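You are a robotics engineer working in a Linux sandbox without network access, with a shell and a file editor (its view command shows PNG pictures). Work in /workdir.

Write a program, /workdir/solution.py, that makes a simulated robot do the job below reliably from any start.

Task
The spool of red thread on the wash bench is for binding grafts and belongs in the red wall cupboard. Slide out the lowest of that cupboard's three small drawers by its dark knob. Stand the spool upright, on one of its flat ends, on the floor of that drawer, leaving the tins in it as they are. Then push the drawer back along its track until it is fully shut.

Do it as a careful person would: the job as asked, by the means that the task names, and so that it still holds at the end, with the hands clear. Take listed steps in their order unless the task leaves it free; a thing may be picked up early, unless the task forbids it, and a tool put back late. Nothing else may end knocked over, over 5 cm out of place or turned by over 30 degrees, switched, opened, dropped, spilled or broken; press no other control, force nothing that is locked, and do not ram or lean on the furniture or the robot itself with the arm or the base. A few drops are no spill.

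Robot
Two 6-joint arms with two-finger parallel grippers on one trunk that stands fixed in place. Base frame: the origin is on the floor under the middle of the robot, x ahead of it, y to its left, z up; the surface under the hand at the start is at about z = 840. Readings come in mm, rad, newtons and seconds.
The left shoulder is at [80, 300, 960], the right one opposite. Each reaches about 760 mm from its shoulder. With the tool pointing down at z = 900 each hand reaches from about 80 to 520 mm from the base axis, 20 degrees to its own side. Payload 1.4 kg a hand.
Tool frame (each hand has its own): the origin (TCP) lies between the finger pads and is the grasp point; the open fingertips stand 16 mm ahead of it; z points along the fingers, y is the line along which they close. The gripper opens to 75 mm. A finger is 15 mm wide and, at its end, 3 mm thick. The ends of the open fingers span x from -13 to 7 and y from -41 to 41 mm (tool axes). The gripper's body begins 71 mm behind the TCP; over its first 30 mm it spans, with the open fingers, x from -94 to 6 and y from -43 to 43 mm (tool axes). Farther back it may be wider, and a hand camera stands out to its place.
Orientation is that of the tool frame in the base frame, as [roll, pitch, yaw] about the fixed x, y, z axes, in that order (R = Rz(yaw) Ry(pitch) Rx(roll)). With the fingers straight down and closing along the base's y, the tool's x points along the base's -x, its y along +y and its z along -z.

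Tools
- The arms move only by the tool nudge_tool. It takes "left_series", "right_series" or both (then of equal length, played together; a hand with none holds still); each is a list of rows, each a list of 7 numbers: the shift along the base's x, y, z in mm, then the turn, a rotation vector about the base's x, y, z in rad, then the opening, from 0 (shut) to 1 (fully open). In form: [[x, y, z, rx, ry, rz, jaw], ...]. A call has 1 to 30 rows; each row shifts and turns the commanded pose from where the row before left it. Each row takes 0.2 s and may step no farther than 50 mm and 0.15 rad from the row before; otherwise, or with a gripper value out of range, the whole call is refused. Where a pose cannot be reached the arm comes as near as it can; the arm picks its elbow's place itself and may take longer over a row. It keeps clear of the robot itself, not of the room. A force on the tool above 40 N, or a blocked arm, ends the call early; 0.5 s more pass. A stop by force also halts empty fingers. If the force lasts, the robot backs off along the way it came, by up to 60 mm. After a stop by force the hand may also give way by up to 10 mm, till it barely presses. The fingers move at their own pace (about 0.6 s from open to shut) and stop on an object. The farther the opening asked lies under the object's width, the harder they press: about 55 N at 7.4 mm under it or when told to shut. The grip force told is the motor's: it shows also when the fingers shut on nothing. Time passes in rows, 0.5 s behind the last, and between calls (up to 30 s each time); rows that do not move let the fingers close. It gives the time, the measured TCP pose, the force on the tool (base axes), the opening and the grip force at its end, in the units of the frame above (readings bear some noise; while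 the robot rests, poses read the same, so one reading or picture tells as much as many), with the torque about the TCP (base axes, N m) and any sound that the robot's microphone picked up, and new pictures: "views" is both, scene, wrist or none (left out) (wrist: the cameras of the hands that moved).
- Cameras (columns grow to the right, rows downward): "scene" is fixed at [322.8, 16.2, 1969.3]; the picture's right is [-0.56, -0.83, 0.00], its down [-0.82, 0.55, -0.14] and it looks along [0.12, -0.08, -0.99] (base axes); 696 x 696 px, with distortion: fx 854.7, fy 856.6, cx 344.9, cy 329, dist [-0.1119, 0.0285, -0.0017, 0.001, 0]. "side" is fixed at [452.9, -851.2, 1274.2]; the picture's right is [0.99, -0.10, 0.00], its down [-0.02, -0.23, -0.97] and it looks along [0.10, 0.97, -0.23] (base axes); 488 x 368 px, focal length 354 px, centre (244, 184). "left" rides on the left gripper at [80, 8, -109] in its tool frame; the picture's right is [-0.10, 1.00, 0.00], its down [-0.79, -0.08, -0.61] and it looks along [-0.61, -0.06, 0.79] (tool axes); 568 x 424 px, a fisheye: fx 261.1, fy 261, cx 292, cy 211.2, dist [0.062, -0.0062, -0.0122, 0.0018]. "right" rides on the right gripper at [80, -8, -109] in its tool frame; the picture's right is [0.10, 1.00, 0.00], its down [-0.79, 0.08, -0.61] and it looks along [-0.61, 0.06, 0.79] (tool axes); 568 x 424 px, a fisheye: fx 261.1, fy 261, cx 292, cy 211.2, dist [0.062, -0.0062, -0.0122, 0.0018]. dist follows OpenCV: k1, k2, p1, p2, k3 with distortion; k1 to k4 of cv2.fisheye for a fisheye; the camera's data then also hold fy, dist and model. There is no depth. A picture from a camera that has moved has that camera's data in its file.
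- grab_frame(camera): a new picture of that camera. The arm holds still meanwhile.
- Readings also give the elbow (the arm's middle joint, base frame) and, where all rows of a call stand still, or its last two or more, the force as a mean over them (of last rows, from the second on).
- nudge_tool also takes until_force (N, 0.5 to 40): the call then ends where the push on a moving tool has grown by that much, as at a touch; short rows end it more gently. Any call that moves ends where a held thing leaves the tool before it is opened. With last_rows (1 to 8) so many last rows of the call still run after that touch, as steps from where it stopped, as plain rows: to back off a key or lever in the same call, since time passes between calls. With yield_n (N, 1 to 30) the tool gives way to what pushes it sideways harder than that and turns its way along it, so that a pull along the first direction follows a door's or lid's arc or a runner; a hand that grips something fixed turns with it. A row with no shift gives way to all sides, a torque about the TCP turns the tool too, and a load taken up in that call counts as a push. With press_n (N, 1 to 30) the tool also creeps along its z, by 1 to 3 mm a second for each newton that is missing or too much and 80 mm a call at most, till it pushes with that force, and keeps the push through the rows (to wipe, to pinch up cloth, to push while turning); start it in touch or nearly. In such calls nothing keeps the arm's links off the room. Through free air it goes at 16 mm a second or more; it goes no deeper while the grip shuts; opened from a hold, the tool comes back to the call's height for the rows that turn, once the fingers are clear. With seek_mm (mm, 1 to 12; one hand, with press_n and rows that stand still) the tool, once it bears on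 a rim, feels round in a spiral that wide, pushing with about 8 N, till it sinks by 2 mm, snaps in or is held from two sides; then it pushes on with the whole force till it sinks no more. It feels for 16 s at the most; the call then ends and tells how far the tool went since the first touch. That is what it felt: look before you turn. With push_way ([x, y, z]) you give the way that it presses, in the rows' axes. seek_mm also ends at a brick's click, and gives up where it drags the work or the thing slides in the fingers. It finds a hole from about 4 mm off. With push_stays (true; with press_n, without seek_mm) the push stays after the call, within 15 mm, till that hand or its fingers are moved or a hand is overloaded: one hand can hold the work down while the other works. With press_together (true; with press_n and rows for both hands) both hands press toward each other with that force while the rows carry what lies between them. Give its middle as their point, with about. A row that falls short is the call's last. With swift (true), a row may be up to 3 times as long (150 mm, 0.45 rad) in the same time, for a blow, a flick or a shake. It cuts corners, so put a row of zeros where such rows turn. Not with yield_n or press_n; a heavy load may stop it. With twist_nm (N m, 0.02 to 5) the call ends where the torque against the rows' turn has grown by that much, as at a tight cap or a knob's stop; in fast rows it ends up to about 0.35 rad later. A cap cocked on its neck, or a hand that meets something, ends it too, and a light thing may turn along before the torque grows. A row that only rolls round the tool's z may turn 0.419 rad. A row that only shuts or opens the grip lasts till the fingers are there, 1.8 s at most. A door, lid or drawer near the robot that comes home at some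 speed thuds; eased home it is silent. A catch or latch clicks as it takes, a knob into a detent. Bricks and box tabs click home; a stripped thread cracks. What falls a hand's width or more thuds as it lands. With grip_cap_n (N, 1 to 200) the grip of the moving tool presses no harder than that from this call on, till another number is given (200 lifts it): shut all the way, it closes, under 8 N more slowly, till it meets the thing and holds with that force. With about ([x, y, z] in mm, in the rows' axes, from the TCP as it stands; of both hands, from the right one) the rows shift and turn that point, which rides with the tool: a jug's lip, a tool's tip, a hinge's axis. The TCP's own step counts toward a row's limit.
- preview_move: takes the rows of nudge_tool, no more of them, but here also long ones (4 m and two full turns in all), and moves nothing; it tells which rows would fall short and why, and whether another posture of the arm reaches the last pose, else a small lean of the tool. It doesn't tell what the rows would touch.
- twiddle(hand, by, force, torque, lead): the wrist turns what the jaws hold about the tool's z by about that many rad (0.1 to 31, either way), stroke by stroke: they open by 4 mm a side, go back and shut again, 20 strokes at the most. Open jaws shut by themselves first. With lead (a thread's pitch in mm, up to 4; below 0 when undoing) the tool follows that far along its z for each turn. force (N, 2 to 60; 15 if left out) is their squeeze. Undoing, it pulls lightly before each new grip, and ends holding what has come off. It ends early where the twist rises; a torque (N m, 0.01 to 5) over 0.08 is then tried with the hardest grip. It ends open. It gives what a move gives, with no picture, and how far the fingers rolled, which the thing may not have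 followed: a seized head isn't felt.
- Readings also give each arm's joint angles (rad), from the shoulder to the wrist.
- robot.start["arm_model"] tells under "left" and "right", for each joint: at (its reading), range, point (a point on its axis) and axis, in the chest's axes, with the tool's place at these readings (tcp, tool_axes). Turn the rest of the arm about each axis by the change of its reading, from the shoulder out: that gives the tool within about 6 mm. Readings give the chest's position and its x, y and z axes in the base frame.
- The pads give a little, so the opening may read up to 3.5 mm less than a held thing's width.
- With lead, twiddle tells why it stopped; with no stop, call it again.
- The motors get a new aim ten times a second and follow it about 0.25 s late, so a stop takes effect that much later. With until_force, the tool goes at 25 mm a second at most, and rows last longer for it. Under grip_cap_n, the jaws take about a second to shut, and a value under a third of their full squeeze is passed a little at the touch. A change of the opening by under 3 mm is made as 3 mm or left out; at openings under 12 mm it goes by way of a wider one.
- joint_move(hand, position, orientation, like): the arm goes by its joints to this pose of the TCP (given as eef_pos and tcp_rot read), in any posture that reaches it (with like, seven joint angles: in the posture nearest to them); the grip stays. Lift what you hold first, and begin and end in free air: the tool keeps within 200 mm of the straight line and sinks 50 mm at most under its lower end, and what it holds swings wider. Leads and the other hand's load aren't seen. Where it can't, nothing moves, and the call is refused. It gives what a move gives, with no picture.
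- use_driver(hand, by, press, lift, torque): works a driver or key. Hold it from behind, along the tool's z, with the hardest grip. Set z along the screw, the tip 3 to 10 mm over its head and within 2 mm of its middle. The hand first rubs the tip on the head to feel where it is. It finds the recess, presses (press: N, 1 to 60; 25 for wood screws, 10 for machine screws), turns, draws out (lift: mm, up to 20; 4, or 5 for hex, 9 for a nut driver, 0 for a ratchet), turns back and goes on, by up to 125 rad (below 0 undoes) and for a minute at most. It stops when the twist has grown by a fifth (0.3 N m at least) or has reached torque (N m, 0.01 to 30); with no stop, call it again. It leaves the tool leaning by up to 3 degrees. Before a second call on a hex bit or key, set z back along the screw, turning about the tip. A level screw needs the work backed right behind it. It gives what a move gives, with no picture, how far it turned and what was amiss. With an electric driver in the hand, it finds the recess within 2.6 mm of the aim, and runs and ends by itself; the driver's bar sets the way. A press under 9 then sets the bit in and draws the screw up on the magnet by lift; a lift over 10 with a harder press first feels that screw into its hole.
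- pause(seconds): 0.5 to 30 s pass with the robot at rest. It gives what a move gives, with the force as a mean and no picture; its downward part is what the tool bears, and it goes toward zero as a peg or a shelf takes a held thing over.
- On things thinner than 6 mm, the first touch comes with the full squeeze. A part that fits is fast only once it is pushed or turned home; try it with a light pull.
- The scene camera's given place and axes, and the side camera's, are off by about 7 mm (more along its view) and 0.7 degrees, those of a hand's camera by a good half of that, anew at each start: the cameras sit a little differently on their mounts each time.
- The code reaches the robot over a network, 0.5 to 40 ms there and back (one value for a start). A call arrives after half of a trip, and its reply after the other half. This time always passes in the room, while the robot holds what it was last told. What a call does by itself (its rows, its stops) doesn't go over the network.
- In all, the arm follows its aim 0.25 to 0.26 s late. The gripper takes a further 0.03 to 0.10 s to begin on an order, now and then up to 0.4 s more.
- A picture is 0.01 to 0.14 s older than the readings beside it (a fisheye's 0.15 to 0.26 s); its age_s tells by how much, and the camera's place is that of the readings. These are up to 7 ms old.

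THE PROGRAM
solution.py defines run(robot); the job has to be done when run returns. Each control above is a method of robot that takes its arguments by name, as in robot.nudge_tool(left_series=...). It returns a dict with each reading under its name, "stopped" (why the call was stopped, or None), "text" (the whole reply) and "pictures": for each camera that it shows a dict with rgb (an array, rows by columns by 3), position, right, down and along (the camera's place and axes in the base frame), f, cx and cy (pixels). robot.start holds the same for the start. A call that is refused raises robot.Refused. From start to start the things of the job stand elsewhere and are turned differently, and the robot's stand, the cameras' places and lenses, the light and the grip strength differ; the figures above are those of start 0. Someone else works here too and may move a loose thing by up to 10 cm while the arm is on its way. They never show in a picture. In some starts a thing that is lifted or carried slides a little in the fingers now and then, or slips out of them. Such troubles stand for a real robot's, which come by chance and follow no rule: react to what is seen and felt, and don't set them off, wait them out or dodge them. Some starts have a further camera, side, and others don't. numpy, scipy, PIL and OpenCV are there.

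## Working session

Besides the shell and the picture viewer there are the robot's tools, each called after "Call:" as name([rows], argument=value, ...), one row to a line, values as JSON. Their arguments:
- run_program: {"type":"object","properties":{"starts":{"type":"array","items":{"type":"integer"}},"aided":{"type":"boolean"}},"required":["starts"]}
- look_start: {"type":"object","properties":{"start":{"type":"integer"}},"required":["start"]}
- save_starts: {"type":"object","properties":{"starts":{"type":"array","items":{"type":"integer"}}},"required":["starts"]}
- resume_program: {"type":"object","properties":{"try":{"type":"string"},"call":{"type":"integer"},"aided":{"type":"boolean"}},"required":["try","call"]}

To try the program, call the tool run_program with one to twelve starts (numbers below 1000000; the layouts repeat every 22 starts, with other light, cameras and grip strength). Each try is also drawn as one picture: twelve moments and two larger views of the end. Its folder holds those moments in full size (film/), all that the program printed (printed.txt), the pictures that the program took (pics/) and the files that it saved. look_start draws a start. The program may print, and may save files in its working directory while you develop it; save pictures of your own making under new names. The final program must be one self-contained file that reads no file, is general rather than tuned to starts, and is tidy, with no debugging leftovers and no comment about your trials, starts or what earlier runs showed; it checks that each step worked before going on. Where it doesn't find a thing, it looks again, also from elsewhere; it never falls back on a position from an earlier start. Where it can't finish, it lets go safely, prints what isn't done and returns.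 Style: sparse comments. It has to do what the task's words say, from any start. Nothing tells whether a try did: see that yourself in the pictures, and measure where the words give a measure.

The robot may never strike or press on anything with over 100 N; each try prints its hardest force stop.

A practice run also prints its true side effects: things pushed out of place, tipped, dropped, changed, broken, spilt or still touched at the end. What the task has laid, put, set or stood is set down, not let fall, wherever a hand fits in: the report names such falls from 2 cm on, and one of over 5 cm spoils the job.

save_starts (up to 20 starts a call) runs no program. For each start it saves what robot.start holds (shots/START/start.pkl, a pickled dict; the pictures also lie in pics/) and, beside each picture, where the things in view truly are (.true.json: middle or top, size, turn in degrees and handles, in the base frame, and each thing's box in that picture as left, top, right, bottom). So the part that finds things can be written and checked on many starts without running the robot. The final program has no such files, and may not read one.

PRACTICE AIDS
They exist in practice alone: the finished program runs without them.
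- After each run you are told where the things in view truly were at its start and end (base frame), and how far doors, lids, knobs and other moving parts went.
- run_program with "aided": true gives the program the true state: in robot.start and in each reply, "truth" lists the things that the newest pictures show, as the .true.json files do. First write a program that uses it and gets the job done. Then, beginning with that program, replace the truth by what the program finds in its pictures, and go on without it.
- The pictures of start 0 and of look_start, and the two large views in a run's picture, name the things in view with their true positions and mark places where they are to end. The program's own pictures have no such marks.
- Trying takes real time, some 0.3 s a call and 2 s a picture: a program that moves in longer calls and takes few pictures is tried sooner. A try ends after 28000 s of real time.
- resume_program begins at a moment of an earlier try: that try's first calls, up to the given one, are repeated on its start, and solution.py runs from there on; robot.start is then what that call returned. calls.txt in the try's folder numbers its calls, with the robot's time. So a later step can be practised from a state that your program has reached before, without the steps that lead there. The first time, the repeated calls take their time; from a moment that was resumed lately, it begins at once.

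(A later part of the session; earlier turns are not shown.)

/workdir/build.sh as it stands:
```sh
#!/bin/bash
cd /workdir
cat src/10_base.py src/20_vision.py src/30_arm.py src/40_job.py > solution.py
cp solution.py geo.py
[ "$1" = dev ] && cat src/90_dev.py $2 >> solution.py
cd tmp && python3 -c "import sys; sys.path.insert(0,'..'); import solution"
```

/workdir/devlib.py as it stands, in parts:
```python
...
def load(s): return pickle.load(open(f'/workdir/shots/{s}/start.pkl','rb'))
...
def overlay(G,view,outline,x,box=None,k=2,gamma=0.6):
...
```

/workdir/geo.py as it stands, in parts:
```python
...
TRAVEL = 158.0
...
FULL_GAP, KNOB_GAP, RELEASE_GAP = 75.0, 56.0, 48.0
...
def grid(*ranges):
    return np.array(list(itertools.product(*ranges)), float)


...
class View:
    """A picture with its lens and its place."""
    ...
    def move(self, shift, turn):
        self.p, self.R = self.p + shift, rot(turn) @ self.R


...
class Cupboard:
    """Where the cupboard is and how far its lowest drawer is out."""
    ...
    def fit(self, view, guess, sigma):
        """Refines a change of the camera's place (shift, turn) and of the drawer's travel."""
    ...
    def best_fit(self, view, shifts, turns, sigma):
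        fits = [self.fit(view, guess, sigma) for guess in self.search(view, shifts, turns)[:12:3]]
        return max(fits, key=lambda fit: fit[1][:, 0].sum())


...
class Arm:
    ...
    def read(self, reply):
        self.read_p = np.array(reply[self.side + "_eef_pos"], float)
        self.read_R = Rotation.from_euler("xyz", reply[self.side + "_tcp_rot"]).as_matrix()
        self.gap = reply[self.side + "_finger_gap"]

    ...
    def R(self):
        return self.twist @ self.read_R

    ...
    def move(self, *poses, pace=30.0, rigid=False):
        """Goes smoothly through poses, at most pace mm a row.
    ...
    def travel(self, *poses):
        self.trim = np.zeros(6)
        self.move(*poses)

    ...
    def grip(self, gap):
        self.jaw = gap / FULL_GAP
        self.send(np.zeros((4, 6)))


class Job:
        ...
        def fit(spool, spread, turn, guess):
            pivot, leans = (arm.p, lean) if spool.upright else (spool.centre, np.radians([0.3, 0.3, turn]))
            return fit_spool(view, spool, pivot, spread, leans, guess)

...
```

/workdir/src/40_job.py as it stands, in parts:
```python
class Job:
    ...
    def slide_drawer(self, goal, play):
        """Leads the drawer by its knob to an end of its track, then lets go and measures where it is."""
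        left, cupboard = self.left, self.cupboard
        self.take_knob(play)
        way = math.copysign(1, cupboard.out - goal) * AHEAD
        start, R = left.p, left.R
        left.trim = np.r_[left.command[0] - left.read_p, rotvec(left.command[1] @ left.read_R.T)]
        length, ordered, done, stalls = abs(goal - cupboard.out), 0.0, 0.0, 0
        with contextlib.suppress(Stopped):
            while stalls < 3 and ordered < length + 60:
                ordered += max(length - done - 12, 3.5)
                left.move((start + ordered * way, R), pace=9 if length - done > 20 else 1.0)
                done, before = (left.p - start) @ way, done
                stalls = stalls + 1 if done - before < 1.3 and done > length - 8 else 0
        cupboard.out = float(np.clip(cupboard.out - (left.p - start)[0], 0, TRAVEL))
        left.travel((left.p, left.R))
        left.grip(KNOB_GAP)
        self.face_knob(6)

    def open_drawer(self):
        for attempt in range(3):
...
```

```bash
cd /workdir && cat src/20_vision.py
```

```text
class View:
    """A picture with its lens and its place."""

    def __init__(self, picture):
        self.rgb = cv2.GaussianBlur(np.asarray(picture["rgb"], np.float32), (0, 0), 0.6)
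        self.size = np.array(self.rgb.shape[1::-1])
        self.p = np.array(picture["position"], float)
        self.R = rot(rotvec(np.array([picture[k] for k in ("right", "down", "along")], float).T))
        self.f = np.array([picture["f"], picture.get("fy", picture["f"])], float)
        self.c = np.array([picture["cx"], picture["cy"]], float)
        self.fisheye = picture.get("model") == "fisheye"
        self.dist = np.array(picture.get("dist", np.zeros(5)), float)
        self.clear = np.ones(self.rgb.shape[:2], np.uint8)
        r, g, b = np.moveaxis(cv2.GaussianBlur(self.rgb, (0, 0), 0.8) + 6, -1, 0)
        self.red, self.blue = np.log(r / g), np.log(b / g)

    def pixels(self, local):
        x, y, z = np.moveaxis(np.asarray(local, float), -1, 0)
        if self.fisheye:
            r = np.hypot(x, y) + 1e-9
            a = np.minimum(np.arctan2(r, z), 1.4)
            k = a * np.polyval(np.r_[self.dist[::-1], 1], a * a) / r
            u, v = x * k, y * k
        else:
            k1, k2, p1, p2, k3 = self.dist
            z = np.maximum(z, 1.0)
            x, y = np.clip(x / z, -1.2, 1.2), np.clip(y / z, -1.2, 1.2)
            s = x * x + y * y
            k = 1 + s * (k1 + s * (k2 + s * k3))
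            u = x * k + 2 * p1 * x * y + p2 * (s + 2 * x * x)
            v = y * k + p1 * (s + 2 * y * y) + 2 * p2 * x * y
        return np.stack([u, v], -1) * self.f + self.c

    def project(self, points):
        return self.pixels((np.asarray(points, float) - self.p) @ self.R)

    def rays(self, pixels):
        n = (np.asarray(pixels, float) - self.c) / self.f
        if self.fisheye:
            r = np.linalg.norm(n, axis=-1, keepdims=True) + 1e-9
            a = np.minimum(r, 1.4)
            for _ in range(8):
                a = np.minimum(r / np.polyval(np.r_[self.dist[::-1], 1], a * a), 1.4)
            return np.concatenate([n / r * np.sin(a), np.cos(a)], -1) @ self.R.T
        flat = cv2.undistortPoints(n.reshape(-1, 1, 2), np.eye(3), self.dist).reshape(n.shape)
        return unit(np.concatenate([flat, np.ones_like(flat[..., :1])], -1)) @ self.R.T

    def shows(self, pixels):
        inside = np.all((pixels > 3) & (pixels < self.size - 4), -1)
        if self.fisheye:
            inside &= np.linalg.norm((pixels - self.c) / self.f, axis=-1) < 1.08
        u, v = np.moveaxis(np.clip(pixels, 0, self.size - 1).astype(int), -1, 0)
        return inside & (self.clear[v, u] > 0)

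    def cover(self, points, margin=7):
        """Marks the picture of a convex body as hidden."""
        hull = cv2.convexHull(np.round(self.project(points)).astype(np.int32))
        cv2.fillConvexPoly(self.clear, hull, 0)
        cv2.polylines(self.clear, [hull], True, 0, margin)

    def move(self, shift, turn):
        self.p, self.R = self.p + shift, rot(turn) @ self.R


def sample(image, pixels, order=1):
    flat = np.reshape(pixels, (-1, 2))
    return map_coordinates(image, flat[:, ::-1].T, order=order, mode="nearest").reshape(pixels.shape[:-1])


def find_edges(image, at, normal, reach, dark_line):
    """Searches along the normals for the best rise or dark line; gives its offsets and contrasts."""
    steps = np.arange(-reach - 3, reach + 3.01, 0.5)
    along = normal[:, ::-1] * [1, -1]
    line = at[:, None] + steps[:, None] * normal[:, None]
    profile = np.mean([sample(image, line + k * along[:, None]) for k in (-1, 0, 1)], 0)
    shifted = [profile[:, k:len(steps) - 12 + k] for k in range(13)]
    if dark_line:
        rise, level = np.minimum(shifted[0], shifted[12]) - shifted[6], np.maximum(shifted[0], shifted[12])
    else:
        rise, level = shifted[7] + shifted[8] - shifted[5] - shifted[4], shifted[8] + shifted[4]
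    steps = steps[6:-6]
    best = np.argmax(rise * (1 - 0.4 * (steps / reach) ** 2), 1)
    rows, inner = np.arange(len(at)), np.clip(best, 1, len(steps) - 2)
    a, b, c = (rise[rows, inner + k] for k in (-1, 0, 1))
    offset = steps[inner] + 0.5 * np.clip(0.5 * (a - c) / np.minimum(a - 2 * b + c, -1e-6), -1, 1)
    return offset, np.where(best == inner, b / (np.abs(level[rows, inner]) + 10), 0)


def fit_outline(view, outline, sigma, reaches, guess=None):
    """Fits parameters, expected at 0 +- sigma, so that a model's outline lies on the picture's edges.

    outline(x) lists groups of (image, points, tangents, bright sides, weights) in the camera's frame; a
    group without bright sides is a dark line. Gives the parameters and, for each group, the weight of
    the points that found their edge and of those in view.
    """
    sigma = np.asarray(sigma, float)
    x = np.zeros(len(sigma)) if guess is None else np.array(guess, float)

    def misses(x):
        return [np.sum((view.pixels(g[1]) - f[0]) * f[1], 1) for g, f in zip(outline(x), found)]

    for reach in reaches:
        found = []
        for image, points, tangents, sides, weights in outline(x):
            at = view.pixels(points)
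            normal = unit((view.pixels(points + tangents) - at)[:, ::-1] * [1, -1])
            if sides is not None:
                normal[np.sum(normal * (view.pixels(points + sides) - at), 1) < 0] *= -1
            offset, contrast = find_edges(image, at, normal, reach, sides is None)
            seen = view.shows(at) * weights
            found.append((at + offset[:, None] * normal, normal, seen * np.clip(contrast / 0.08 - 0.4, 0, 1), seen))
        weights, scale = np.concatenate([f[2] for f in found]), 0.3 * reach
        miss = np.concatenate(misses(x))
        J = np.array([np.concatenate(misses(x + d)) - miss for d in np.diag(0.01 * sigma)]).T / 0.01
        step = np.zeros(len(x))
        for _ in range(4):
            w = weights / (1 + ((miss + J @ step) / scale) ** 2) ** 2 / scale ** 2
            step = -np.linalg.solve(J.T @ (w[:, None] * J) + np.eye(len(x)), J.T @ (w * miss) + x / sigma)
        x = x + sigma * step
    return x, np.array([(np.sum(f[2] * (np.abs(m) < 1.2)), np.sum(f[3])) for f, m in zip(found, misses(x))])


def fit_fingers(view, p, R, gap, guesses):
    """How far the hand camera sits from its given place, in tool axes, and how sure that is."""
    outer = np.array([[6, 3.2, 13], [6, 7.1, -10], [6, 15.4, -30], [6, 22.1, -46]])
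    inner = np.array([[-11.2, 0, 11], [-20.2, 0, 0], [-29.2, 0, -14], [-38.5, 0, -28]])
    marks = [(np.array([6, y, 16.4]), LEFT, UP) for y in (1.2, 1.5, 1.8)]
    for line, side in ((outer, LEFT), (inner, -LEFT)):
        marks += [(a + t * (b - a), unit(b - a), side) for a, b in zip(line, line[1:]) for t in (0.17, 0.5, 0.83)]
    marks = np.array(marks)
    marks[:, 0, 1] += gap / 2 + 0.7
    points, tangents, sides = np.concatenate([marks, marks * [1, -1, 1]]).swapaxes(0, 1)
    axes, origin = R.T @ view.R, (view.p - p) @ R

    def outline(x):
        return [(view.rgb[..., 0], (points - origin - x) @ axes, tangents @ axes, sides @ axes, 1.0)]

    fits = [fit_outline(view, outline, [6, 6, 6], (8, 6, 4, 2), guess) for guess in guesses]
    shift, ((hit, seen),) = max(fits, key=lambda fit: fit[1][0, 0])
    return shift, hit / max(seen, 1)


class Cupboard:
    """Where the cupboard is and how far its lowest drawer is out."""

    def __init__(self, origin):
        self.origin, self.out = np.array(origin, float), 0.0

    @property
    def knob(self):
        return self.origin - self.out * AHEAD

    def clearance(self, points):
        """How far points are from the cupboard and its open drawer."""
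        points, out = points - self.origin, self.out
        points[..., 1] = np.abs(points[..., 1])
        boxes = [((FACE - out, -1, PANEL_LOW), (PANEL_BACK - out, PANEL_HALF, PANEL_TOP)),
                 ((FACE - out, WALL_IN, PANEL_LOW), (FACE, WALL_OUT, WALL_TOP)),
                 ((FACE, -1, SEAM), (250, 180, 700)), ((FACE, WALL_IN, -50), (250, 180, 700)),
                 ((-out, -11, -11), (FACE - out, 11, 11)), ((0, -11, PITCH - 11), (FACE, 11, 2 * PITCH + 11))]
        return np.min([box_distance(points, *box) for box in boxes], 0)

    @staticmethod
    def per_drawer(points, out):
        return np.concatenate([points + [-out * (i == 0), 0, PITCH * i] for i in range(3)])

    @staticmethod
    def in_sight(points, eye, out):
        """Which points on the drawers' fronts the lowest one doesn't hide."""
        seen = np.ones(len(points), bool)
        for x in (FACE - out, PANEL_BACK - out):
            t = (x - eye[0]) / np.maximum(points[:, 0] - eye[0], 1e-6)
            _, y, z = (eye + t[:, None] * (points - eye)).T
            on_panel = (np.abs(y) < PANEL_HALF + 2) & (z > PANEL_LOW) & (z < PANEL_TOP + 2)
            seen &= ~(on_panel & (t > 0) & (points[:, 0] > x + 15))
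        return seen

    def search(self, view, shifts, turns):
        """The changes of the camera's place that best put pale labels and dark knobs on red fronts."""
        label = [[FACE, y, z] for y in (-27, 27) for z in (30, 42)]
        knob = [[KNOB[0], y, 0] for y in (-4, 4)]
        paint = [[FACE, y, z] for y in (-46, 46) for z in (5, 36)]
        points = self.per_drawer(np.array(label + knob + paint, float), self.out)
        sight = self.in_sight(points, view.p - self.origin, self.out)
        light = np.log(cv2.GaussianBlur(view.rgb, (0, 0), 1.2).mean(2) + 6)
        offsets, ranked = self.origin + points - view.p - shifts[:, None], []
        for turn in turns:
            at = view.pixels(offsets @ (rot(turn) @ view.R))
            red, lit, seen = (a.reshape(-1, 3, 10) for a in
                              (sample(view.red, at, 0), sample(light, at, 0), view.shows(at) & sight))
            seen_paint = seen[..., 6:] + 1e-3
            red, lit = (np.average(a[..., 6:], -1, seen_paint, keepdims=True) - a for a in (red, lit))
            lit[..., :4] *= -1
            match = np.clip(np.minimum(red / 0.3, lit / 0.25), -0.3, 1) * seen
            score = (match[..., :4].sum(-1) + 2 * match[..., 4:6].sum(-1)).sum(-1)
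            ranked += [(score[i], np.r_[shifts[i], turn]) for i in np.argsort(-score)[:12]]
        return [change for _, change in sorted(ranked, key=lambda r: -r[0])]

    def fit(self, view, guess, sigma):
        """Refines a change of the camera's place (shift, turn) and of the drawer's travel."""
        marks = [([FACE, y, z], LEFT, side) for y in np.linspace(-30, 30, 7)
                 for z, side in ((LABEL_LOW, UP), (LABEL_TOP, -UP))]
        marks += [([FACE, s * LABEL_HALF, z], UP, -s * LEFT) for z in np.linspace(28, 44, 5) for s in (-1, 1)]
        label, label_tangents, label_sides = np.array(marks).swapaxes(0, 1)
        seams = np.array([[FACE + 1, y, SEAM + PITCH * i] for y in np.linspace(-155, 155, 20)
                          for i in range(int(self.out > 10), 2)])
        angles = np.arange(14)[:, None] * math.pi / 7
        pale = view.rgb[..., 1:].mean(2)

        def outline(x):
            eye, R, out = view.p + x[:3] - self.origin, rot(x[3:6]) @ view.R, self.out + x[6]
            labels = self.per_drawer(label, out)
            centres = self.per_drawer(KNOB[0] * AHEAD[None], out)[:, None]
            toward = (eye - centres) / KNOB
            across = unit(np.cross(toward, LEFT + 0.01))
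            rim = np.cos(angles) * across + np.sin(angles) * np.cross(unit(toward), across)
            knobs, knob_tangents, knob_sides = (a.reshape(-1, 3) for a in (
                centres + KNOB * rim, unit(KNOB * np.cross(toward, rim)), unit(KNOB * rim)))
            groups = [(pale, labels, np.tile(label_tangents, (3, 1)), np.tile(label_sides, (3, 1))),
                      (view.rgb[..., 0], knobs, knob_tangents, knob_sides),
                      (view.rgb[..., 0], seams, LEFT, None)]
            return [(image, (points - eye) @ R, tangents @ R, None if sides is None else sides @ R,
                     self.in_sight(points, eye, out)) for image, points, tangents, sides in groups]

        return fit_outline(view, outline, sigma, (6, 5, 3, 2, 2), np.r_[guess, 0])

    def best_fit(self, view, shifts, turns, sigma):
        fits = [self.fit(view, guess, sigma) for guess in self.search(view, shifts, turns)[:12:3]]
        return max(fits, key=lambda fit: fit[1][:, 0].sum())


class Spool(NamedTuple):
    centre: np.ndarray
    axis: np.ndarray

    @property
    def upright(self):
        return self.axis[2] > 0.7

    def moved(self, p, R):
        return Spool(p + R @ self.centre, R @ self.axis)

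    def rims(self):
        across = unit(np.cross(self.axis, [0.02, 1, 0.01]))
        angles = np.arange(12)[:, None] * math.pi / 6
        rim = SPOOL_RADIUS * (np.cos(angles) * across + np.sin(angles) * np.cross(self.axis, across))
        return self.centre + np.concatenate([rim - SPOOL_HALF * self.axis, rim + SPOOL_HALF * self.axis])


def spool_outline(centre, axis, eye):
    """Points, tangents, inward sides and visibility of the outlines of the red thread and of the pale ends."""
    toward = eye - centre
    axis = axis * math.copysign(1, toward @ axis)
    height = toward @ axis
    front = unit(toward - height * axis)
    side = np.cross(axis, front)
    away = max(toward @ front, 1.2 * SPOOL_RADIUS)
    hidden = max(height - THREAD_HALF, 0) / away * math.sqrt(SPOOL_RADIUS ** 2 - THREAD_RADIUS ** 2)

    def arc(level, radius, angles):
        out = np.cos(angles)[:, None] * front + np.sin(angles)[:, None] * side
        return np.stack([centre + radius * out + level * axis, np.cross(axis, out), 0 * out - np.sign(level) * axis], 1)

    def with_visibility(marks):
        points, tangents, sides = np.concatenate(marks).swapaxes(0, 1)
        level = (points - centre) @ axis
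        share = np.clip(THREAD_HALF - level, 0, None) / np.maximum(height - level, 1e-6)
        at_flange = points + share[:, None] * (eye - points) - centre - THREAD_HALF * axis
        return points, tangents, sides, (share < 0.001) | (np.linalg.norm(at_flange, axis=1) > SPOOL_RADIUS)

    thread, ends, fan = [], [], np.linspace(-1, 1, 9)
    for s in (-1, 1):
        out = THREAD_RADIUS / away * front + s * math.sqrt(1 - (THREAD_RADIUS / away) ** 2) * side
        levels = np.linspace(1.5 - THREAD_HALF, max(THREAD_HALF - 2 - hidden, -12), 9)
        thread.append([(centre + THREAD_RADIUS * out + level * axis, axis, -out) for level in levels])
        radius = SPOOL_RADIUS if s * height > THREAD_HALF else THREAD_RADIUS
        thread.append(arc(s * THREAD_HALF, radius, fan * math.asin(0.8 * THREAD_RADIUS / radius)))
        ends.append(arc(s * SPOOL_HALF, SPOOL_RADIUS, 1.45 * fan + math.pi * (s * height > SPOOL_HALF)))
    return with_visibility(thread), with_visibility(ends)


def fit_spool(view, expected, pivot, spread, lean, guess=None):
    """The spool as the picture shows it, and the share of its outline that matches.

    It may be shifted from the expected place by about spread, and turned about the pivot by about lean. The
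    fit begins at that place, or with a wide search at a guessed offset.
    """
    images = np.clip(view.rgb @ np.float32([1, -1.75, 0.3]) + 40, 0, None), view.rgb[..., 1:].mean(2)

    def place(x):
        return expected.moved(pivot + rot(x[3:]) @ (x[:3] - pivot), rot(x[3:]))

    def outline(x):
        return [(image, (points - view.p) @ view.R, tangents @ view.R, sides @ view.R, visible)
                for image, (points, tangents, sides, visible) in zip(images, spool_outline(*place(x), view.p))]

    x, sigma = None, np.r_[np.broadcast_to(spread, 3), np.broadcast_to(lean, 3)]
    if guess is not None:
        x, _ = fit_outline(view, lambda x: outline(x)[:1], sigma, (10, 8, 6, 4, 3), [*guess, 0, 0, 0])
    x, ((hit, seen), _) = fit_outline(view, outline, sigma, (4, 3, 3, 2, 2), x)
    return place(x), hit / max(seen, 20)


def thread_blobs(view):
    """Middles and solid angles of the patches as red as the thread."""
    mask = (view.red > 0.85) & (view.red + view.blue > 0.6) & (view.rgb[..., 0] > 18)
    _, _, stats, middles = cv2.connectedComponentsWithStats(mask.astype(np.uint8))
    blobs = []
    for area, middle in zip(stats[1:, 4], middles[1:]):
        if area >= 25:
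            ray, right, down = view.rays(middle + [[0, 0], [1, 0], [0, 1]])
            blobs.append((middle, area * np.linalg.norm(np.cross(right - ray, down - ray))))
    return sorted(blobs, key=lambda blob: -blob[1])
```

```bash
cd /workdir
cat > solution.py <<'E'
def run(robot):
    s = robot.start
    print("start", s.get("left_eef_pos"), s.get("left_tcp_rot"), s.get("left_contact_force"), s.get("left_finger_gap"))
    def t():
        o = robot.grab_frame(camera="left")
        print([(x["name"], x.get("now")) for x in o.get("truth", []) if "drawer" in x["name"]])
    t()
    for rows in ([[-3,0,0,0,0,0,0]]+[[0,0,0,0,0,0,0]]*3,)*7:
        o = robot.nudge_tool(left_series=rows)
        print(o["left_eef_pos"], o["left_contact_force"], o["left_finger_gap"], o["stopped"])
        t()
E
```

```text
(no output)
```

Call:
resume_program(try="029_start5012", call=103, aided=true)

```text
start 5012: the program ran to its end; ended at 165 s after 15 calls; force stops 0; side effects: orchard cupboard grafting is still touched; picture: runs/030_start5012/film.png
truly, at the start (base frame, mm): grafting drawer middle [742.0, -30.0, 1158.0], slid to 0.0 (shut 0.0, open 158.0); thread spool middle [657.0, -292.0, 862.0], turned 124.0 degrees; soap tablet middle [440.0, -334.0, 849.0], turned -90.0 degrees; soap tablet middle [440.0, -389.0, 849.0], turned -78.0 degrees; soap tablet middle [510.0, -334.0, 849.0], turned -66.0 degrees; soap tablet middle [510.0, -389.0, 849.0], turned -54.0 degrees; well pump switch middle [526.0, 325.0, 752.0], turned to -30.0 degrees (shut -30.0, open 30.0); peg drawer middle [573.0, -456.0, 702.0], slid to 0.0 (shut 0.0, open 360.0); dish cloth middle [490.0, -616.0, 841.0], its own corners [[358.0, -544.0, 841.0], [359.0, -548.0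, 843.0], [619.0, -548.0, 843.0], [620.0, -547.0, 841.0]], 53% lying open; hand pump lever middle [220.0, 636.0, 993.0], turned to -0.0 degrees (shut 0.0, open 35.0); pot of basil middle [760.0, -521.0, 965.0], turned -90.0 degrees; suction valve middle [385.0, 600.0, 580.0], turned to 90.0 degrees (shut 0.0, open 90.0)
truly, at the end (base frame, mm): grafting drawer middle [739.0, -30.0, 1158.0], slid to 3.3 (shut 0.0, open 158.0); thread spool middle [771.0, -124.0, 1161.0], turned 132.0 degrees; plant tag drawer middle [742.0, -30.0, 1247.0], slid to 0.0 (shut 0.0, open 158.0); soap tablet middle [440.0, -334.0, 849.0], turned -90.0 degrees; soap tablet middle [440.0, -389.0, 849.0], turned -78.0 degrees; raffia drawer middle [742.0, -30.0, 1335.0], slid to 0.0 (shut 0.0, open 158.0); soap tablet middle [510.0, -334.0, 849.0], turned -66.0 degrees; soap tablet middle [510.0, -389.0, 849.0], turned -54.0 degrees; well pump plug middle [888.0, -20.0, 950.0], turned -90.0 degrees; fertiliser box middle [744.0, -58.0, 1482.0], turned -89.0 degrees; button drawer middle [786.0, -333.0, 1276.0], slid to 0.0 (shut 0.0, open 115.0); dish cloth middle [490.0, -616.0, 841.0], its own corners [[358.0, -544.0, 841.0], [359.0, -548.0, 843.0], [619.0, -548.0, 843.0], [620.0, -547.0, 841.0]], 53% lying open; peg drawer middle [573.0, -456.0, 702.0], slid to 0.0 (shut 0.0, open 360.0); pot of basil middle [760.0, -521.0, 965.0], turned -90.0 degrees
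truly, parts that move: grafting drawer slides from 0 (shut) to 158 (open) mm: 0 at the start, 0 to 158.4 on the way, 3.3 at the end; well pump switch turns from -30 (shut) to 30 (open) degrees: -30 at the start, -30 to -30 on the way, -30 at the end; peg drawer slides from 0 (shut) to 360 (open) mm: 0 at the start, 0 to 0 on the way, 0 at the end; hand pump lever turns from 0 (shut) to 35 (open) degrees: -0 at the start, -0 to -0 on the way, -0 at the end; suction valve turns from 0 (shut) to 90 (open) degrees: 90 at the start, 90 to 90 on the way, 90 at the end; plant tag drawer slides from 0 (shut) to 158 (open) mm: 0 at the start, 0 to 0 on the way, 0 at the end; raffia drawer slides from 0 (shut) to 158 (open) mm: 0 at the start, 0 to 0 on the way, 0 at the end; button drawer slides from 0 (shut) to 115 (open) mm: 0 at the start, 0 to 0 on the way, 0 at the end
start [649.9, -22.6, 1146.6] [2.052, 1.42, 2.116] [-10.2, 2.0, 1.6] 21.1
[('grafting drawer', -0.0), ('plant tag drawer', 0.0), ('raffia drawer', 0.0), ('button drawer', 0.0), ('peg drawer', 0.0)]
[649.4, -24.3, 1152.7] [-4.5, -3.1, 4.9] 21.1 None
[('grafting drawer', -0.0), ('plant tag drawer', 0.0), ('raffia drawer', 0.0), ('button drawer', 0.0), ('peg drawer', 0.0)]
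[650.8, -25.3, 1152.5] [-0.7, -4.3, 3.2] 21.1 None
[('grafting drawer', -0.0), ('plant tag drawer', 0.0), ('raffia drawer', 0.0), ('button drawer', 0.0), ('peg drawer', 0.0)]
[651.8, -26.0, 1152.1] [2.8, -5.6, 3.3] 21.1 None
[('grafting drawer', -0.0), ('plant tag drawer', 0.0), ('raffia drawer', 0.0), ('button drawer', 0.0), ('peg drawer', 0.0)]
[652.9, -26.7, 1151.6] [4.5, -6.4, 4.1] 21.1 None
[('grafting drawer', 0.0), ('plant tag drawer', 0.0), ('raffia drawer', 0.0), ('button drawer', 0.0), ('peg drawer', 0.0)]
[653.7, -27.1, 1151.3] [8.7, -7.8, 3.6] 21.1 None
[('grafting drawer', 0.0), ('plant tag drawer', 0.0), ('raffia drawer', 0.0), ('button drawer', 0.0), ('peg drawer', 0.0)]
[652.0, -28.4, 1150.8] [10.3, -7.6, 3.4] 21.1 None
[('grafting drawer', 1.6), ('plant tag drawer', 0.0), ('raffia drawer', 0.0), ('button drawer', 0.0), ('peg drawer', 0.0)]
[650.0, -29.6, 1150.6] [9.2, -7.8, 3.3] 21.1 None
[('grafting drawer', 3.3), ('plant tag drawer', 0.0), ('raffia drawer', 0.0), ('button drawer', 0.0), ('peg drawer', 0.0)]
```

```bash
cd /workdir && cat > solution.py <<'E'
def run(robot):
    s = robot.start
    print("start", s.get("left_eef_pos"), s.get("left_tcp_rot"), s.get("left_contact_force"), s.get("left_finger_gap"))
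    o = robot.grab_frame(camera="left")
    print([(x["name"], x.get("now")) for x in o.get("truth", []) if "grafting drawer" in x["name"]])
E
```

```text
(no output)
```

Call:
resume_program(try="029_start5012", call=104, aided=true)

```text
start 5012: the program ran to its end; ended at 157 s after 1 calls; force stops 0; side effects: orchard cupboard grafting is still touched; picture: runs/031_start5012/film.png
truly, at the start (base frame, mm): grafting drawer middle [742.0, -30.0, 1158.0], slid to 0.0 (shut 0.0, open 158.0); thread spool middle [657.0, -292.0, 862.0], turned 124.0 degrees; soap tablet middle [440.0, -334.0, 849.0], turned -90.0 degrees; soap tablet middle [440.0, -389.0, 849.0], turned -78.0 degrees; soap tablet middle [510.0, -334.0, 849.0], turned -66.0 degrees; soap tablet middle [510.0, -389.0, 849.0], turned -54.0 degrees; well pump switch middle [526.0, 325.0, 752.0], turned to -30.0 degrees (shut -30.0, open 30.0); peg drawer middle [573.0, -456.0, 702.0], slid to 0.0 (shut 0.0, open 360.0); dish cloth middle [490.0, -616.0, 841.0], its own corners [[358.0, -544.0, 841.0], [359.0, -548.0, 843.0], [619.0, -548.0, 843.0], [620.0, -547.0, 841.0]], 53% lying open; hand pump lever middle [220.0, 636.0, 993.0], turned to -0.0 degrees (shut 0.0, open 35.0); pot of basil middle [760.0, -521.0, 965.0], turned -90.0 degrees; suction valve middle [385.0, 600.0, 580.0], turned to 90.0 degrees (shut 0.0, open 90.0)
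truly, at the end (base frame, mm): grafting drawer middle [740.0, -30.0, 1158.0], slid to 2.2 (shut 0.0, open 158.0); plant tag drawer middle [742.0, -30.0, 1247.0], slid to 0.0 (shut 0.0, open 158.0); soap tablet middle [440.0, -334.0, 849.0], turned -90.0 degrees; soap tablet middle [440.0, -389.0, 849.0], turned -78.0 degrees; raffia drawer middle [742.0, -30.0, 1335.0], slid to 0.0 (shut 0.0, open 158.0); soap tablet middle [510.0, -334.0, 849.0], turned -66.0 degrees; soap tablet middle [510.0, -389.0, 849.0], turned -54.0 degrees; well pump plug middle [888.0, -20.0, 950.0], turned -90.0 degrees; fertiliser box middle [744.0, -58.0, 1482.0], turned -89.0 degrees; button drawer middle [786.0, -333.0, 1276.0], slid to 0.0 (shut 0.0, open 115.0); dish cloth middle [490.0, -616.0, 841.0], its own corners [[358.0, -544.0, 841.0], [359.0, -548.0, 843.0], [619.0, -548.0, 843.0], [620.0, -547.0, 841.0]], 53% lying open; peg drawer middle [573.0, -456.0, 702.0], slid to 0.0 (shut 0.0, open 360.0); pot of basil middle [760.0, -521.0, 965.0], turned -90.0 degrees
truly, parts that move: grafting drawer slides from 0 (shut) to 158 (open) mm: 0 at the start, 0 to 2.2 on the way, 2.2 at the end; well pump switch turns from -30 (shut) to 30 (open) degrees: -30 at the start, -30 to -30 on the way, -30 at the end; peg drawer slides from 0 (shut) to 360 (open) mm: 0 at the start, 0 to 0 on the way, 0 at the end; hand pump lever turns from 0 (shut) to 35 (open) degrees: -0 at the start, -0 to -0 on the way, -0 at the end; suction valve turns from 0 (shut) to 90 (open) degrees: 90 at the start, 90 to 90 on the way, 90 at the end; plant tag drawer slides from 0 (shut) to 158 (open) mm: 0 at the start, 0 to 0 on the way, 0 at the end; raffia drawer slides from 0 (shut) to 158 (open) mm: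 0 at the start, 0 to 0 on the way, 0 at the end; button drawer slides from 0 (shut) to 115 (open) mm: 0 at the start, 0 to 0 on the way, 0 at the end
start [648.3, -25.1, 1152.5] [1.852, 1.45, 1.906] [5.0, -4.0, 1.5] 21.1
[('grafting drawer', 2.2)]
```

```bash
cd /workdir
python3 - <<'E'
p='src/40_job.py'
s=open(p).read()
old='''                stalls = stalls + 1 if done - before < 1.3 and done > length - 8 else 0
        cupboard.out = float(np.clip(cupboard.out - (left.p - start)[0], 0, TRAVEL))
        left.travel((left.p, left.R))
        left.grip(KNOB_GAP)
'''
new='''                stalls = stalls + 1 if done - before < 1.3 and done > length - 8 else 0
            # Eases off only in part, so that the drawer stays against its stop until the fingers are open.
            left.move((start + (ordered - 6) * way, R), pace=3)
        cupboard.out = float(np.clip(cupboard.out - (left.p - start)[0], 0, TRAVEL))
        left.grip(KNOB_GAP)
        left.trim = np.zeros(6)
'''
assert old in s
open(p,'w').write(s.replace(old,new))
E
./build.sh dev; for d in runs/020_* runs/027_*; do [ -f $d/dev.txt ] && { echo -n "$d "; grep -n "grab_frame" $d/dev.txt | tail -1 | sed 's/.*\] \[/[/' | tr '\n' ' '; grep "register" $d/dev.txt | tail -1 | sed 's/.* out/out/' | cut -c1-10; }; done
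```

```text
runs/020_start101 [0.0] out 0.4 or
runs/020_start111 [-0.0] out 0.5 or
runs/020_start13 [0.0] out 0.6 or
runs/020_start19 [-0.0] out 0.3 or
runs/020_start222 [-0.0] out 0.5 or
runs/020_start333 [-0.0] out 0.5 or
runs/020_start35 [0.0] out 0.3 or
runs/020_start39 [-0.0] out 0.4 or
runs/020_start41 [-0.0] out 0.6 or
runs/020_start57 [0.0] out 0.6 or
runs/020_start63 [-0.0] out 0.7 or
runs/020_start79 [0.0] out 0.6 or
runs/027_start420 [-0.0] out 0.5 or
runs/027_start422 [-0.0] out 0.4 or
runs/027_start431 [0.0] out 0.6 or
runs/027_start439 [-0.0] out 0.3 or
runs/027_start446 [-0.0] out 0.4 or
runs/027_start458 [0.1] out 0.6 or
runs/027_start461 [-0.0] out 0.4 or
runs/027_start475 [-0.0] out 0.4 or
runs/027_start479 [0.0] out 0.4 or
runs/027_start486 [-0.0] out 0.5 or
runs/027_start492 [-0.0] out 0.4 or
runs/027_start499 [-0.0] out 0.3 or
```

```bash
cd /workdir && ls runs/029_start5012/pics | tail -6; cat runs/029_start5012/pics/$(ls runs/029_start5012/pics | grep left.json | tail -1) | head -c 900; echo; cat devlib.py | head -60
```

```text
108_left.json
108_left.png
111_left.json
111_left.png
130_left.json
130_left.png
{"position": [479.3, -13.3, 1072.4], "right": [-0.0221, 0.9818, 0.1888], "down": [-0.5901, -0.1653, 0.7903], "along": [0.807, -0.094, 0.5829], "f": 261.1, "cx": 292.0, "cy": 211.2, "fy": 261.0, "dist": [0.062, -0.0062, -0.0122, 0.0018], "model": "fisheye", "age_s": 0.209}
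import pickle,json,glob,cv2,numpy as np
def load(s): return pickle.load(open(f'/workdir/shots/{s}/start.pkl','rb'))
def truth(s):
    T={}
    for f in sorted(glob.glob(f'/workdir/shots/{s}/pics/*.true.json')):
        for t in json.load(open(f))['things']:
            L=T.setdefault(t['name'],[])
            if not any(u.get('centre')==t.get('centre') for u in L): L.append(t)
    return T
def crop(rgb,box,k,gamma=0.6,grid=0):
    x0,y0,x1,y1=box
    im=(255*(rgb[y0:y1,x0:x1,::-1]/255.)**gamma).astype(np.uint8)
    im=cv2.resize(im,None,fx=k,fy=k,interpolation=cv2.INTER_CUBIC)
    if grid:
        for x in range((x0//grid+1)*grid,x1,grid):
            X=int((x-x0+.5)*k); cv2.line(im,(X,0),(X,8),(0,255,255),1); cv2.putText(im,str(x),(X-12,20),0,.4,(0,255,255),1)
        for y in range((y0//grid+1)*grid,y1,grid):
            Y=int((y-y0+.5)*k); cv2.line(im,(0,Y),(8,Y),(0,255,255),1); cv2.putText(im,str(y),(10,Y+4),0,.4,(0,255,255),1)
    return im
def tile(ims,n):
    h=max(i.shape[0] for i in ims); w=max(i.shape[1] for i in ims)
    ims=[cv2.copyMakeBorder(i,0,h-i.shape[0],0,w-i.shape[1],cv2.BORDER_CONSTANT) for i in ims]
    while len(ims)%n: ims.append(np.zeros((h,w,3),np.uint8))
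    return np.vstack([np.hstack(ims[i:i+n]) for i in range(0,len(ims),n)])
def overlay(G,view,outline,x,box=None,k=2,gamma=0.6):
    rgb=np.clip(view.rgb,0,255).astype(np.uint8)
    P=[view.pixels(g[1]) for g in outline(x)]
    if box is None: box=(0,0,rgb.shape[1],rgb.shape[0])
    if box=='auto':
        A=np.concatenate(P); lo=np.maximum(A.min(0)-25,0).astype(int); hi=np.minimum(A.max(0)+25,view.size).astype(int); box=(*lo,*hi)
    im=crop(rgb,box,k,gamma)
    for g,p in zip(outline(x),P):
        ok=view.shows(p)*g[4]
        for (u,v),o in zip(p,ok): cv2.circle(im,(int((u-box[0]+.5)*k),int((v-box[1]+.5)*k)),1 if k<4 else 2,(0,255,0) if o else (255,128,0),-1)
    return im
def spy(G):
    f=G.fit_outline; last=[]
    def g(view,outline,*a,**k):
        r=f(view,outline,*a,**k); last.append((view,outline,r[0])); return r
    G.fit_outline=g; return last
class End(Exception): pass
class Replay:
    Refused=ValueError
    def __init__(s,run,stop=None):
        s.L,s.F=pickle.load(open(glob.glob(f'/workdir/runs/{run}')[0]+'/log.pkl','rb')); s.start=s.L[0][2]; s.i=0; s.stop=stop or len(s.L)-1
    def __getattr__(s,name):
        def f(**k):
            s.i+=1
            if s.i>s.stop or s.L[s.i][0]!=name: raise End((s.i,name))
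            return s.L[s.i][2]
        return f
```

```bash
cd /workdir && cat > t_out.py <<'E'
import json,sys,glob,numpy as np,cv2,geo as G
from PIL import Image
np.set_printoptions(precision=2,suppress=True)
K={18:(642.5,-30)}
for f in sys.argv[1:]:
    d=json.load(open(f+'.json')); d['rgb']=np.array(Image.open(f+'.png').convert('RGB'))
    v=G.View(d)
    for prior in (0,3):
        c=G.Cupboard([642.5,-30,1157]); c.out=prior
        steps=np.linspace(-4,4,15)*7
        x,found=c.best_fit(v,G.grid((-7,0,7),steps,steps),[k*2*G.DEG*v.R[:,2] for k in (-1,0,1)],[12]*3+[4*G.DEG]*3+[6])
        print(f,prior,x[:3],np.degrees(x[3:6]),'out',prior+x[6],found.ravel())
E
python3 t_out.py runs/029_start5012/pics/130_left; ls runs/029_start5012/pics | tr '\n' ' '
```

```text
runs/029_start5012/pics/130_left 0 [-3.72 -2.59 -4.34] [-4.77 -3.04 -1.34] out 0.7096788643198799 [67.13 72.   33.03 42.   26.   40.  ]
runs/029_start5012/pics/130_left 3 [-3.64 -2.56 -4.45] [-4.76 -3.07 -1.34] out 0.7443088289473305 [67.14 72.   33.04 42.   26.12 40.  ]
000_left.json 000_left.png 000_right.json 000_right.png 000_scene.json 000_scene.png 000_side.json 000_side.png 004_scene.json 004_scene.png 006_left.json 006_left.png 010_left.json 010_left.png 013_left.json 013_left.png 035_left.json 035_left.png 037_scene.json 037_scene.png 040_right.json 040_right.png 042_right.json 042_right.png 045_right.json 045_right.png 047_right.json 047_right.png 051_right.json 051_right.png 053_right.json 053_right.png 055_right.json 055_right.png 058_right.json 058_right.png 064_right.json 064_right.png 068_right.json 068_right.png 071_right.json 071_right.png 074_right.json 074_right.png 106_scene.json 106_scene.png 108_left.json 108_left.png 111_left.json 111_left.png 130_left.json 130_left.png 
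```

```bash
cd /workdir && ls runs/030_start5012/pics | tr '\n' ' '; python3 t_out.py $(ls runs/030_start5012/pics/*left.png | sed 's/.png//') | cut -c1-200; cat > t_out2.py <<'E'
import json,sys,numpy as np,cv2,geo as G,devlib as D
from PIL import Image
f='runs/029_start5012/pics/130_left'
d=json.load(open(f+'.json')); d['rgb']=np.array(Image.open(f+'.png').convert('RGB'))
v=G.View(d); last=D.spy(G)
c=G.Cupboard([642.5,-30,1157])
x,found=c.fit(v,np.r_[-3.7,-2.6,-4.3,np.radians([-4.77,-3.04,-1.34])],[12]*3+[4*G.DEG]*3+[6])
print(x,found)
im=D.overlay(G,*last[-1],box=(200,20,400,300),k=4)
cv2.imwrite('tmp/o.png',im)
E
python3 t_out2.py
```

```text
129_left.json 129_left.png 131_left.json 131_left.png 133_left.json 133_left.png 135_left.json 135_left.png 137_left.json 137_left.png 139_left.json 139_left.png 141_left.json 141_left.png 144_left.json 144_left.png runs/030_start5012/pics/129_left 0 [  2.98 -19.78  -5.88] [-1.25 -0.38 -2.59] out -4.324099464558275 [12.  72.  15.3 42.   2.  40. ]
runs/030_start5012/pics/129_left 3 [  6.1  -14.92  -4.06] [ 3.8   1.26 -1.19] out 7.2226639054887665 [17.65 72.   10.98 42.    5.53 40.  ]
runs/030_start5012/pics/131_left 0 [  1.15 -15.86 -10.07] [-0.72  0.91 -2.54] out 2.9444819627573344 [10.49 72.   19.36 42.    1.01 40.  ]
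runs/030_start5012/pics/131_left 3 [  8.39 -12.5   -2.58] [ 0.38  0.11 -1.99] out -2.178801275717027 [11.39 72.   18.87 42.    1.16 40.  ]
runs/030_start5012/pics/133_left 0 [  3.62 -17.05  -6.47] [-0.62 -0.88 -2.1 ] out 0.5898604985878475 [19.66 72.    8.87 42.    1.64 40.  ]
runs/030_start5012/pics/133_left 3 [ 4.46 -9.67 -0.68] [ 0.58  1.41 -2.68] out -2.225387914232474 [12.6  72.   16.52 42.    3.4  40.  ]
runs/030_start5012/pics/135_left 0 [ 20.19 -13.87 -15.63] [ 3.11 -2.08 -1.07] out -2.8564155471893597 [ 9.77 72.   18.84 42.    1.24 40.  ]
runs/030_start5012/pics/135_left 3 [ 14.49 -11.66 -10.51] [ 2.29 -0.93 -3.76] out 2.4323924114010245 [12.38 72.   15.49 42.    3.2  40.  ]
runs/030_start5012/pics/137_left 0 [ -0.39 -14.51  -1.76] [1.93 0.82 1.61] out -1.2417088916848948 [21.64 72.   14.1  42.    6.24 40.  ]
runs/030_start5012/pics/137_left 3 [ 15.4  -16.51  -3.91] [ 0.5  -2.21 -0.8 ] out 0.4609924696541965 [20.65 72.   10.87 42.    2.44 40.  ]
runs/030_start5012/pics/139_left 0 [ 15.44 -20.04 -18.58] [ 1.33 -2.25  3.72] out -0.2771356538590666 [19.53 72.   10.63 42.    2.63 40.  ]
runs/030_start5012/pics/139_left 3 [  7.25 -14.04 -16.32] [ 1.63 -1.06  1.07] out 5.485544589819839 [15.9  72.   13.75 42.    4.3  40.  ]
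runs/030_start5012/pics/141_left 0 [  0.16 -20.84  -4.76] [-1.05  0.64  1.35] out 3.2038739296882146 [23.71 72.    9.11 42.    0.89 40.  ]
runs/030_start5012/pics/141_left 3 [ 13.04 -31.51 -10.16] [-2.06 -1.74  0.05] out 4.011257411622582 [29.33 72.    9.15 42.    3.26 40.  ]
runs/030_start5012/pics/144_left 0 [ 12.94 -11.59 -10.53] [ 1.17 -1.45 -0.6 ] out -0.8719127487080773 [19.89 72.   15.44 42.    2.78 40.  ]
runs/030_start5012/pics/144_left 3 [  4.31 -16.46 -25.04] [ 1.21 -0.83  0.78] out 4.574315183832723 [17.98 72.   13.28 42.    2.54 40.  ]
[-3.72008396 -2.59108072 -4.34428988 -0.08323049 -0.05313973 -0.02332661
  0.71015774] [[67.12590027 72.        ]
 [33.02752686 42.        ]
 [26.         40.        ]]
```

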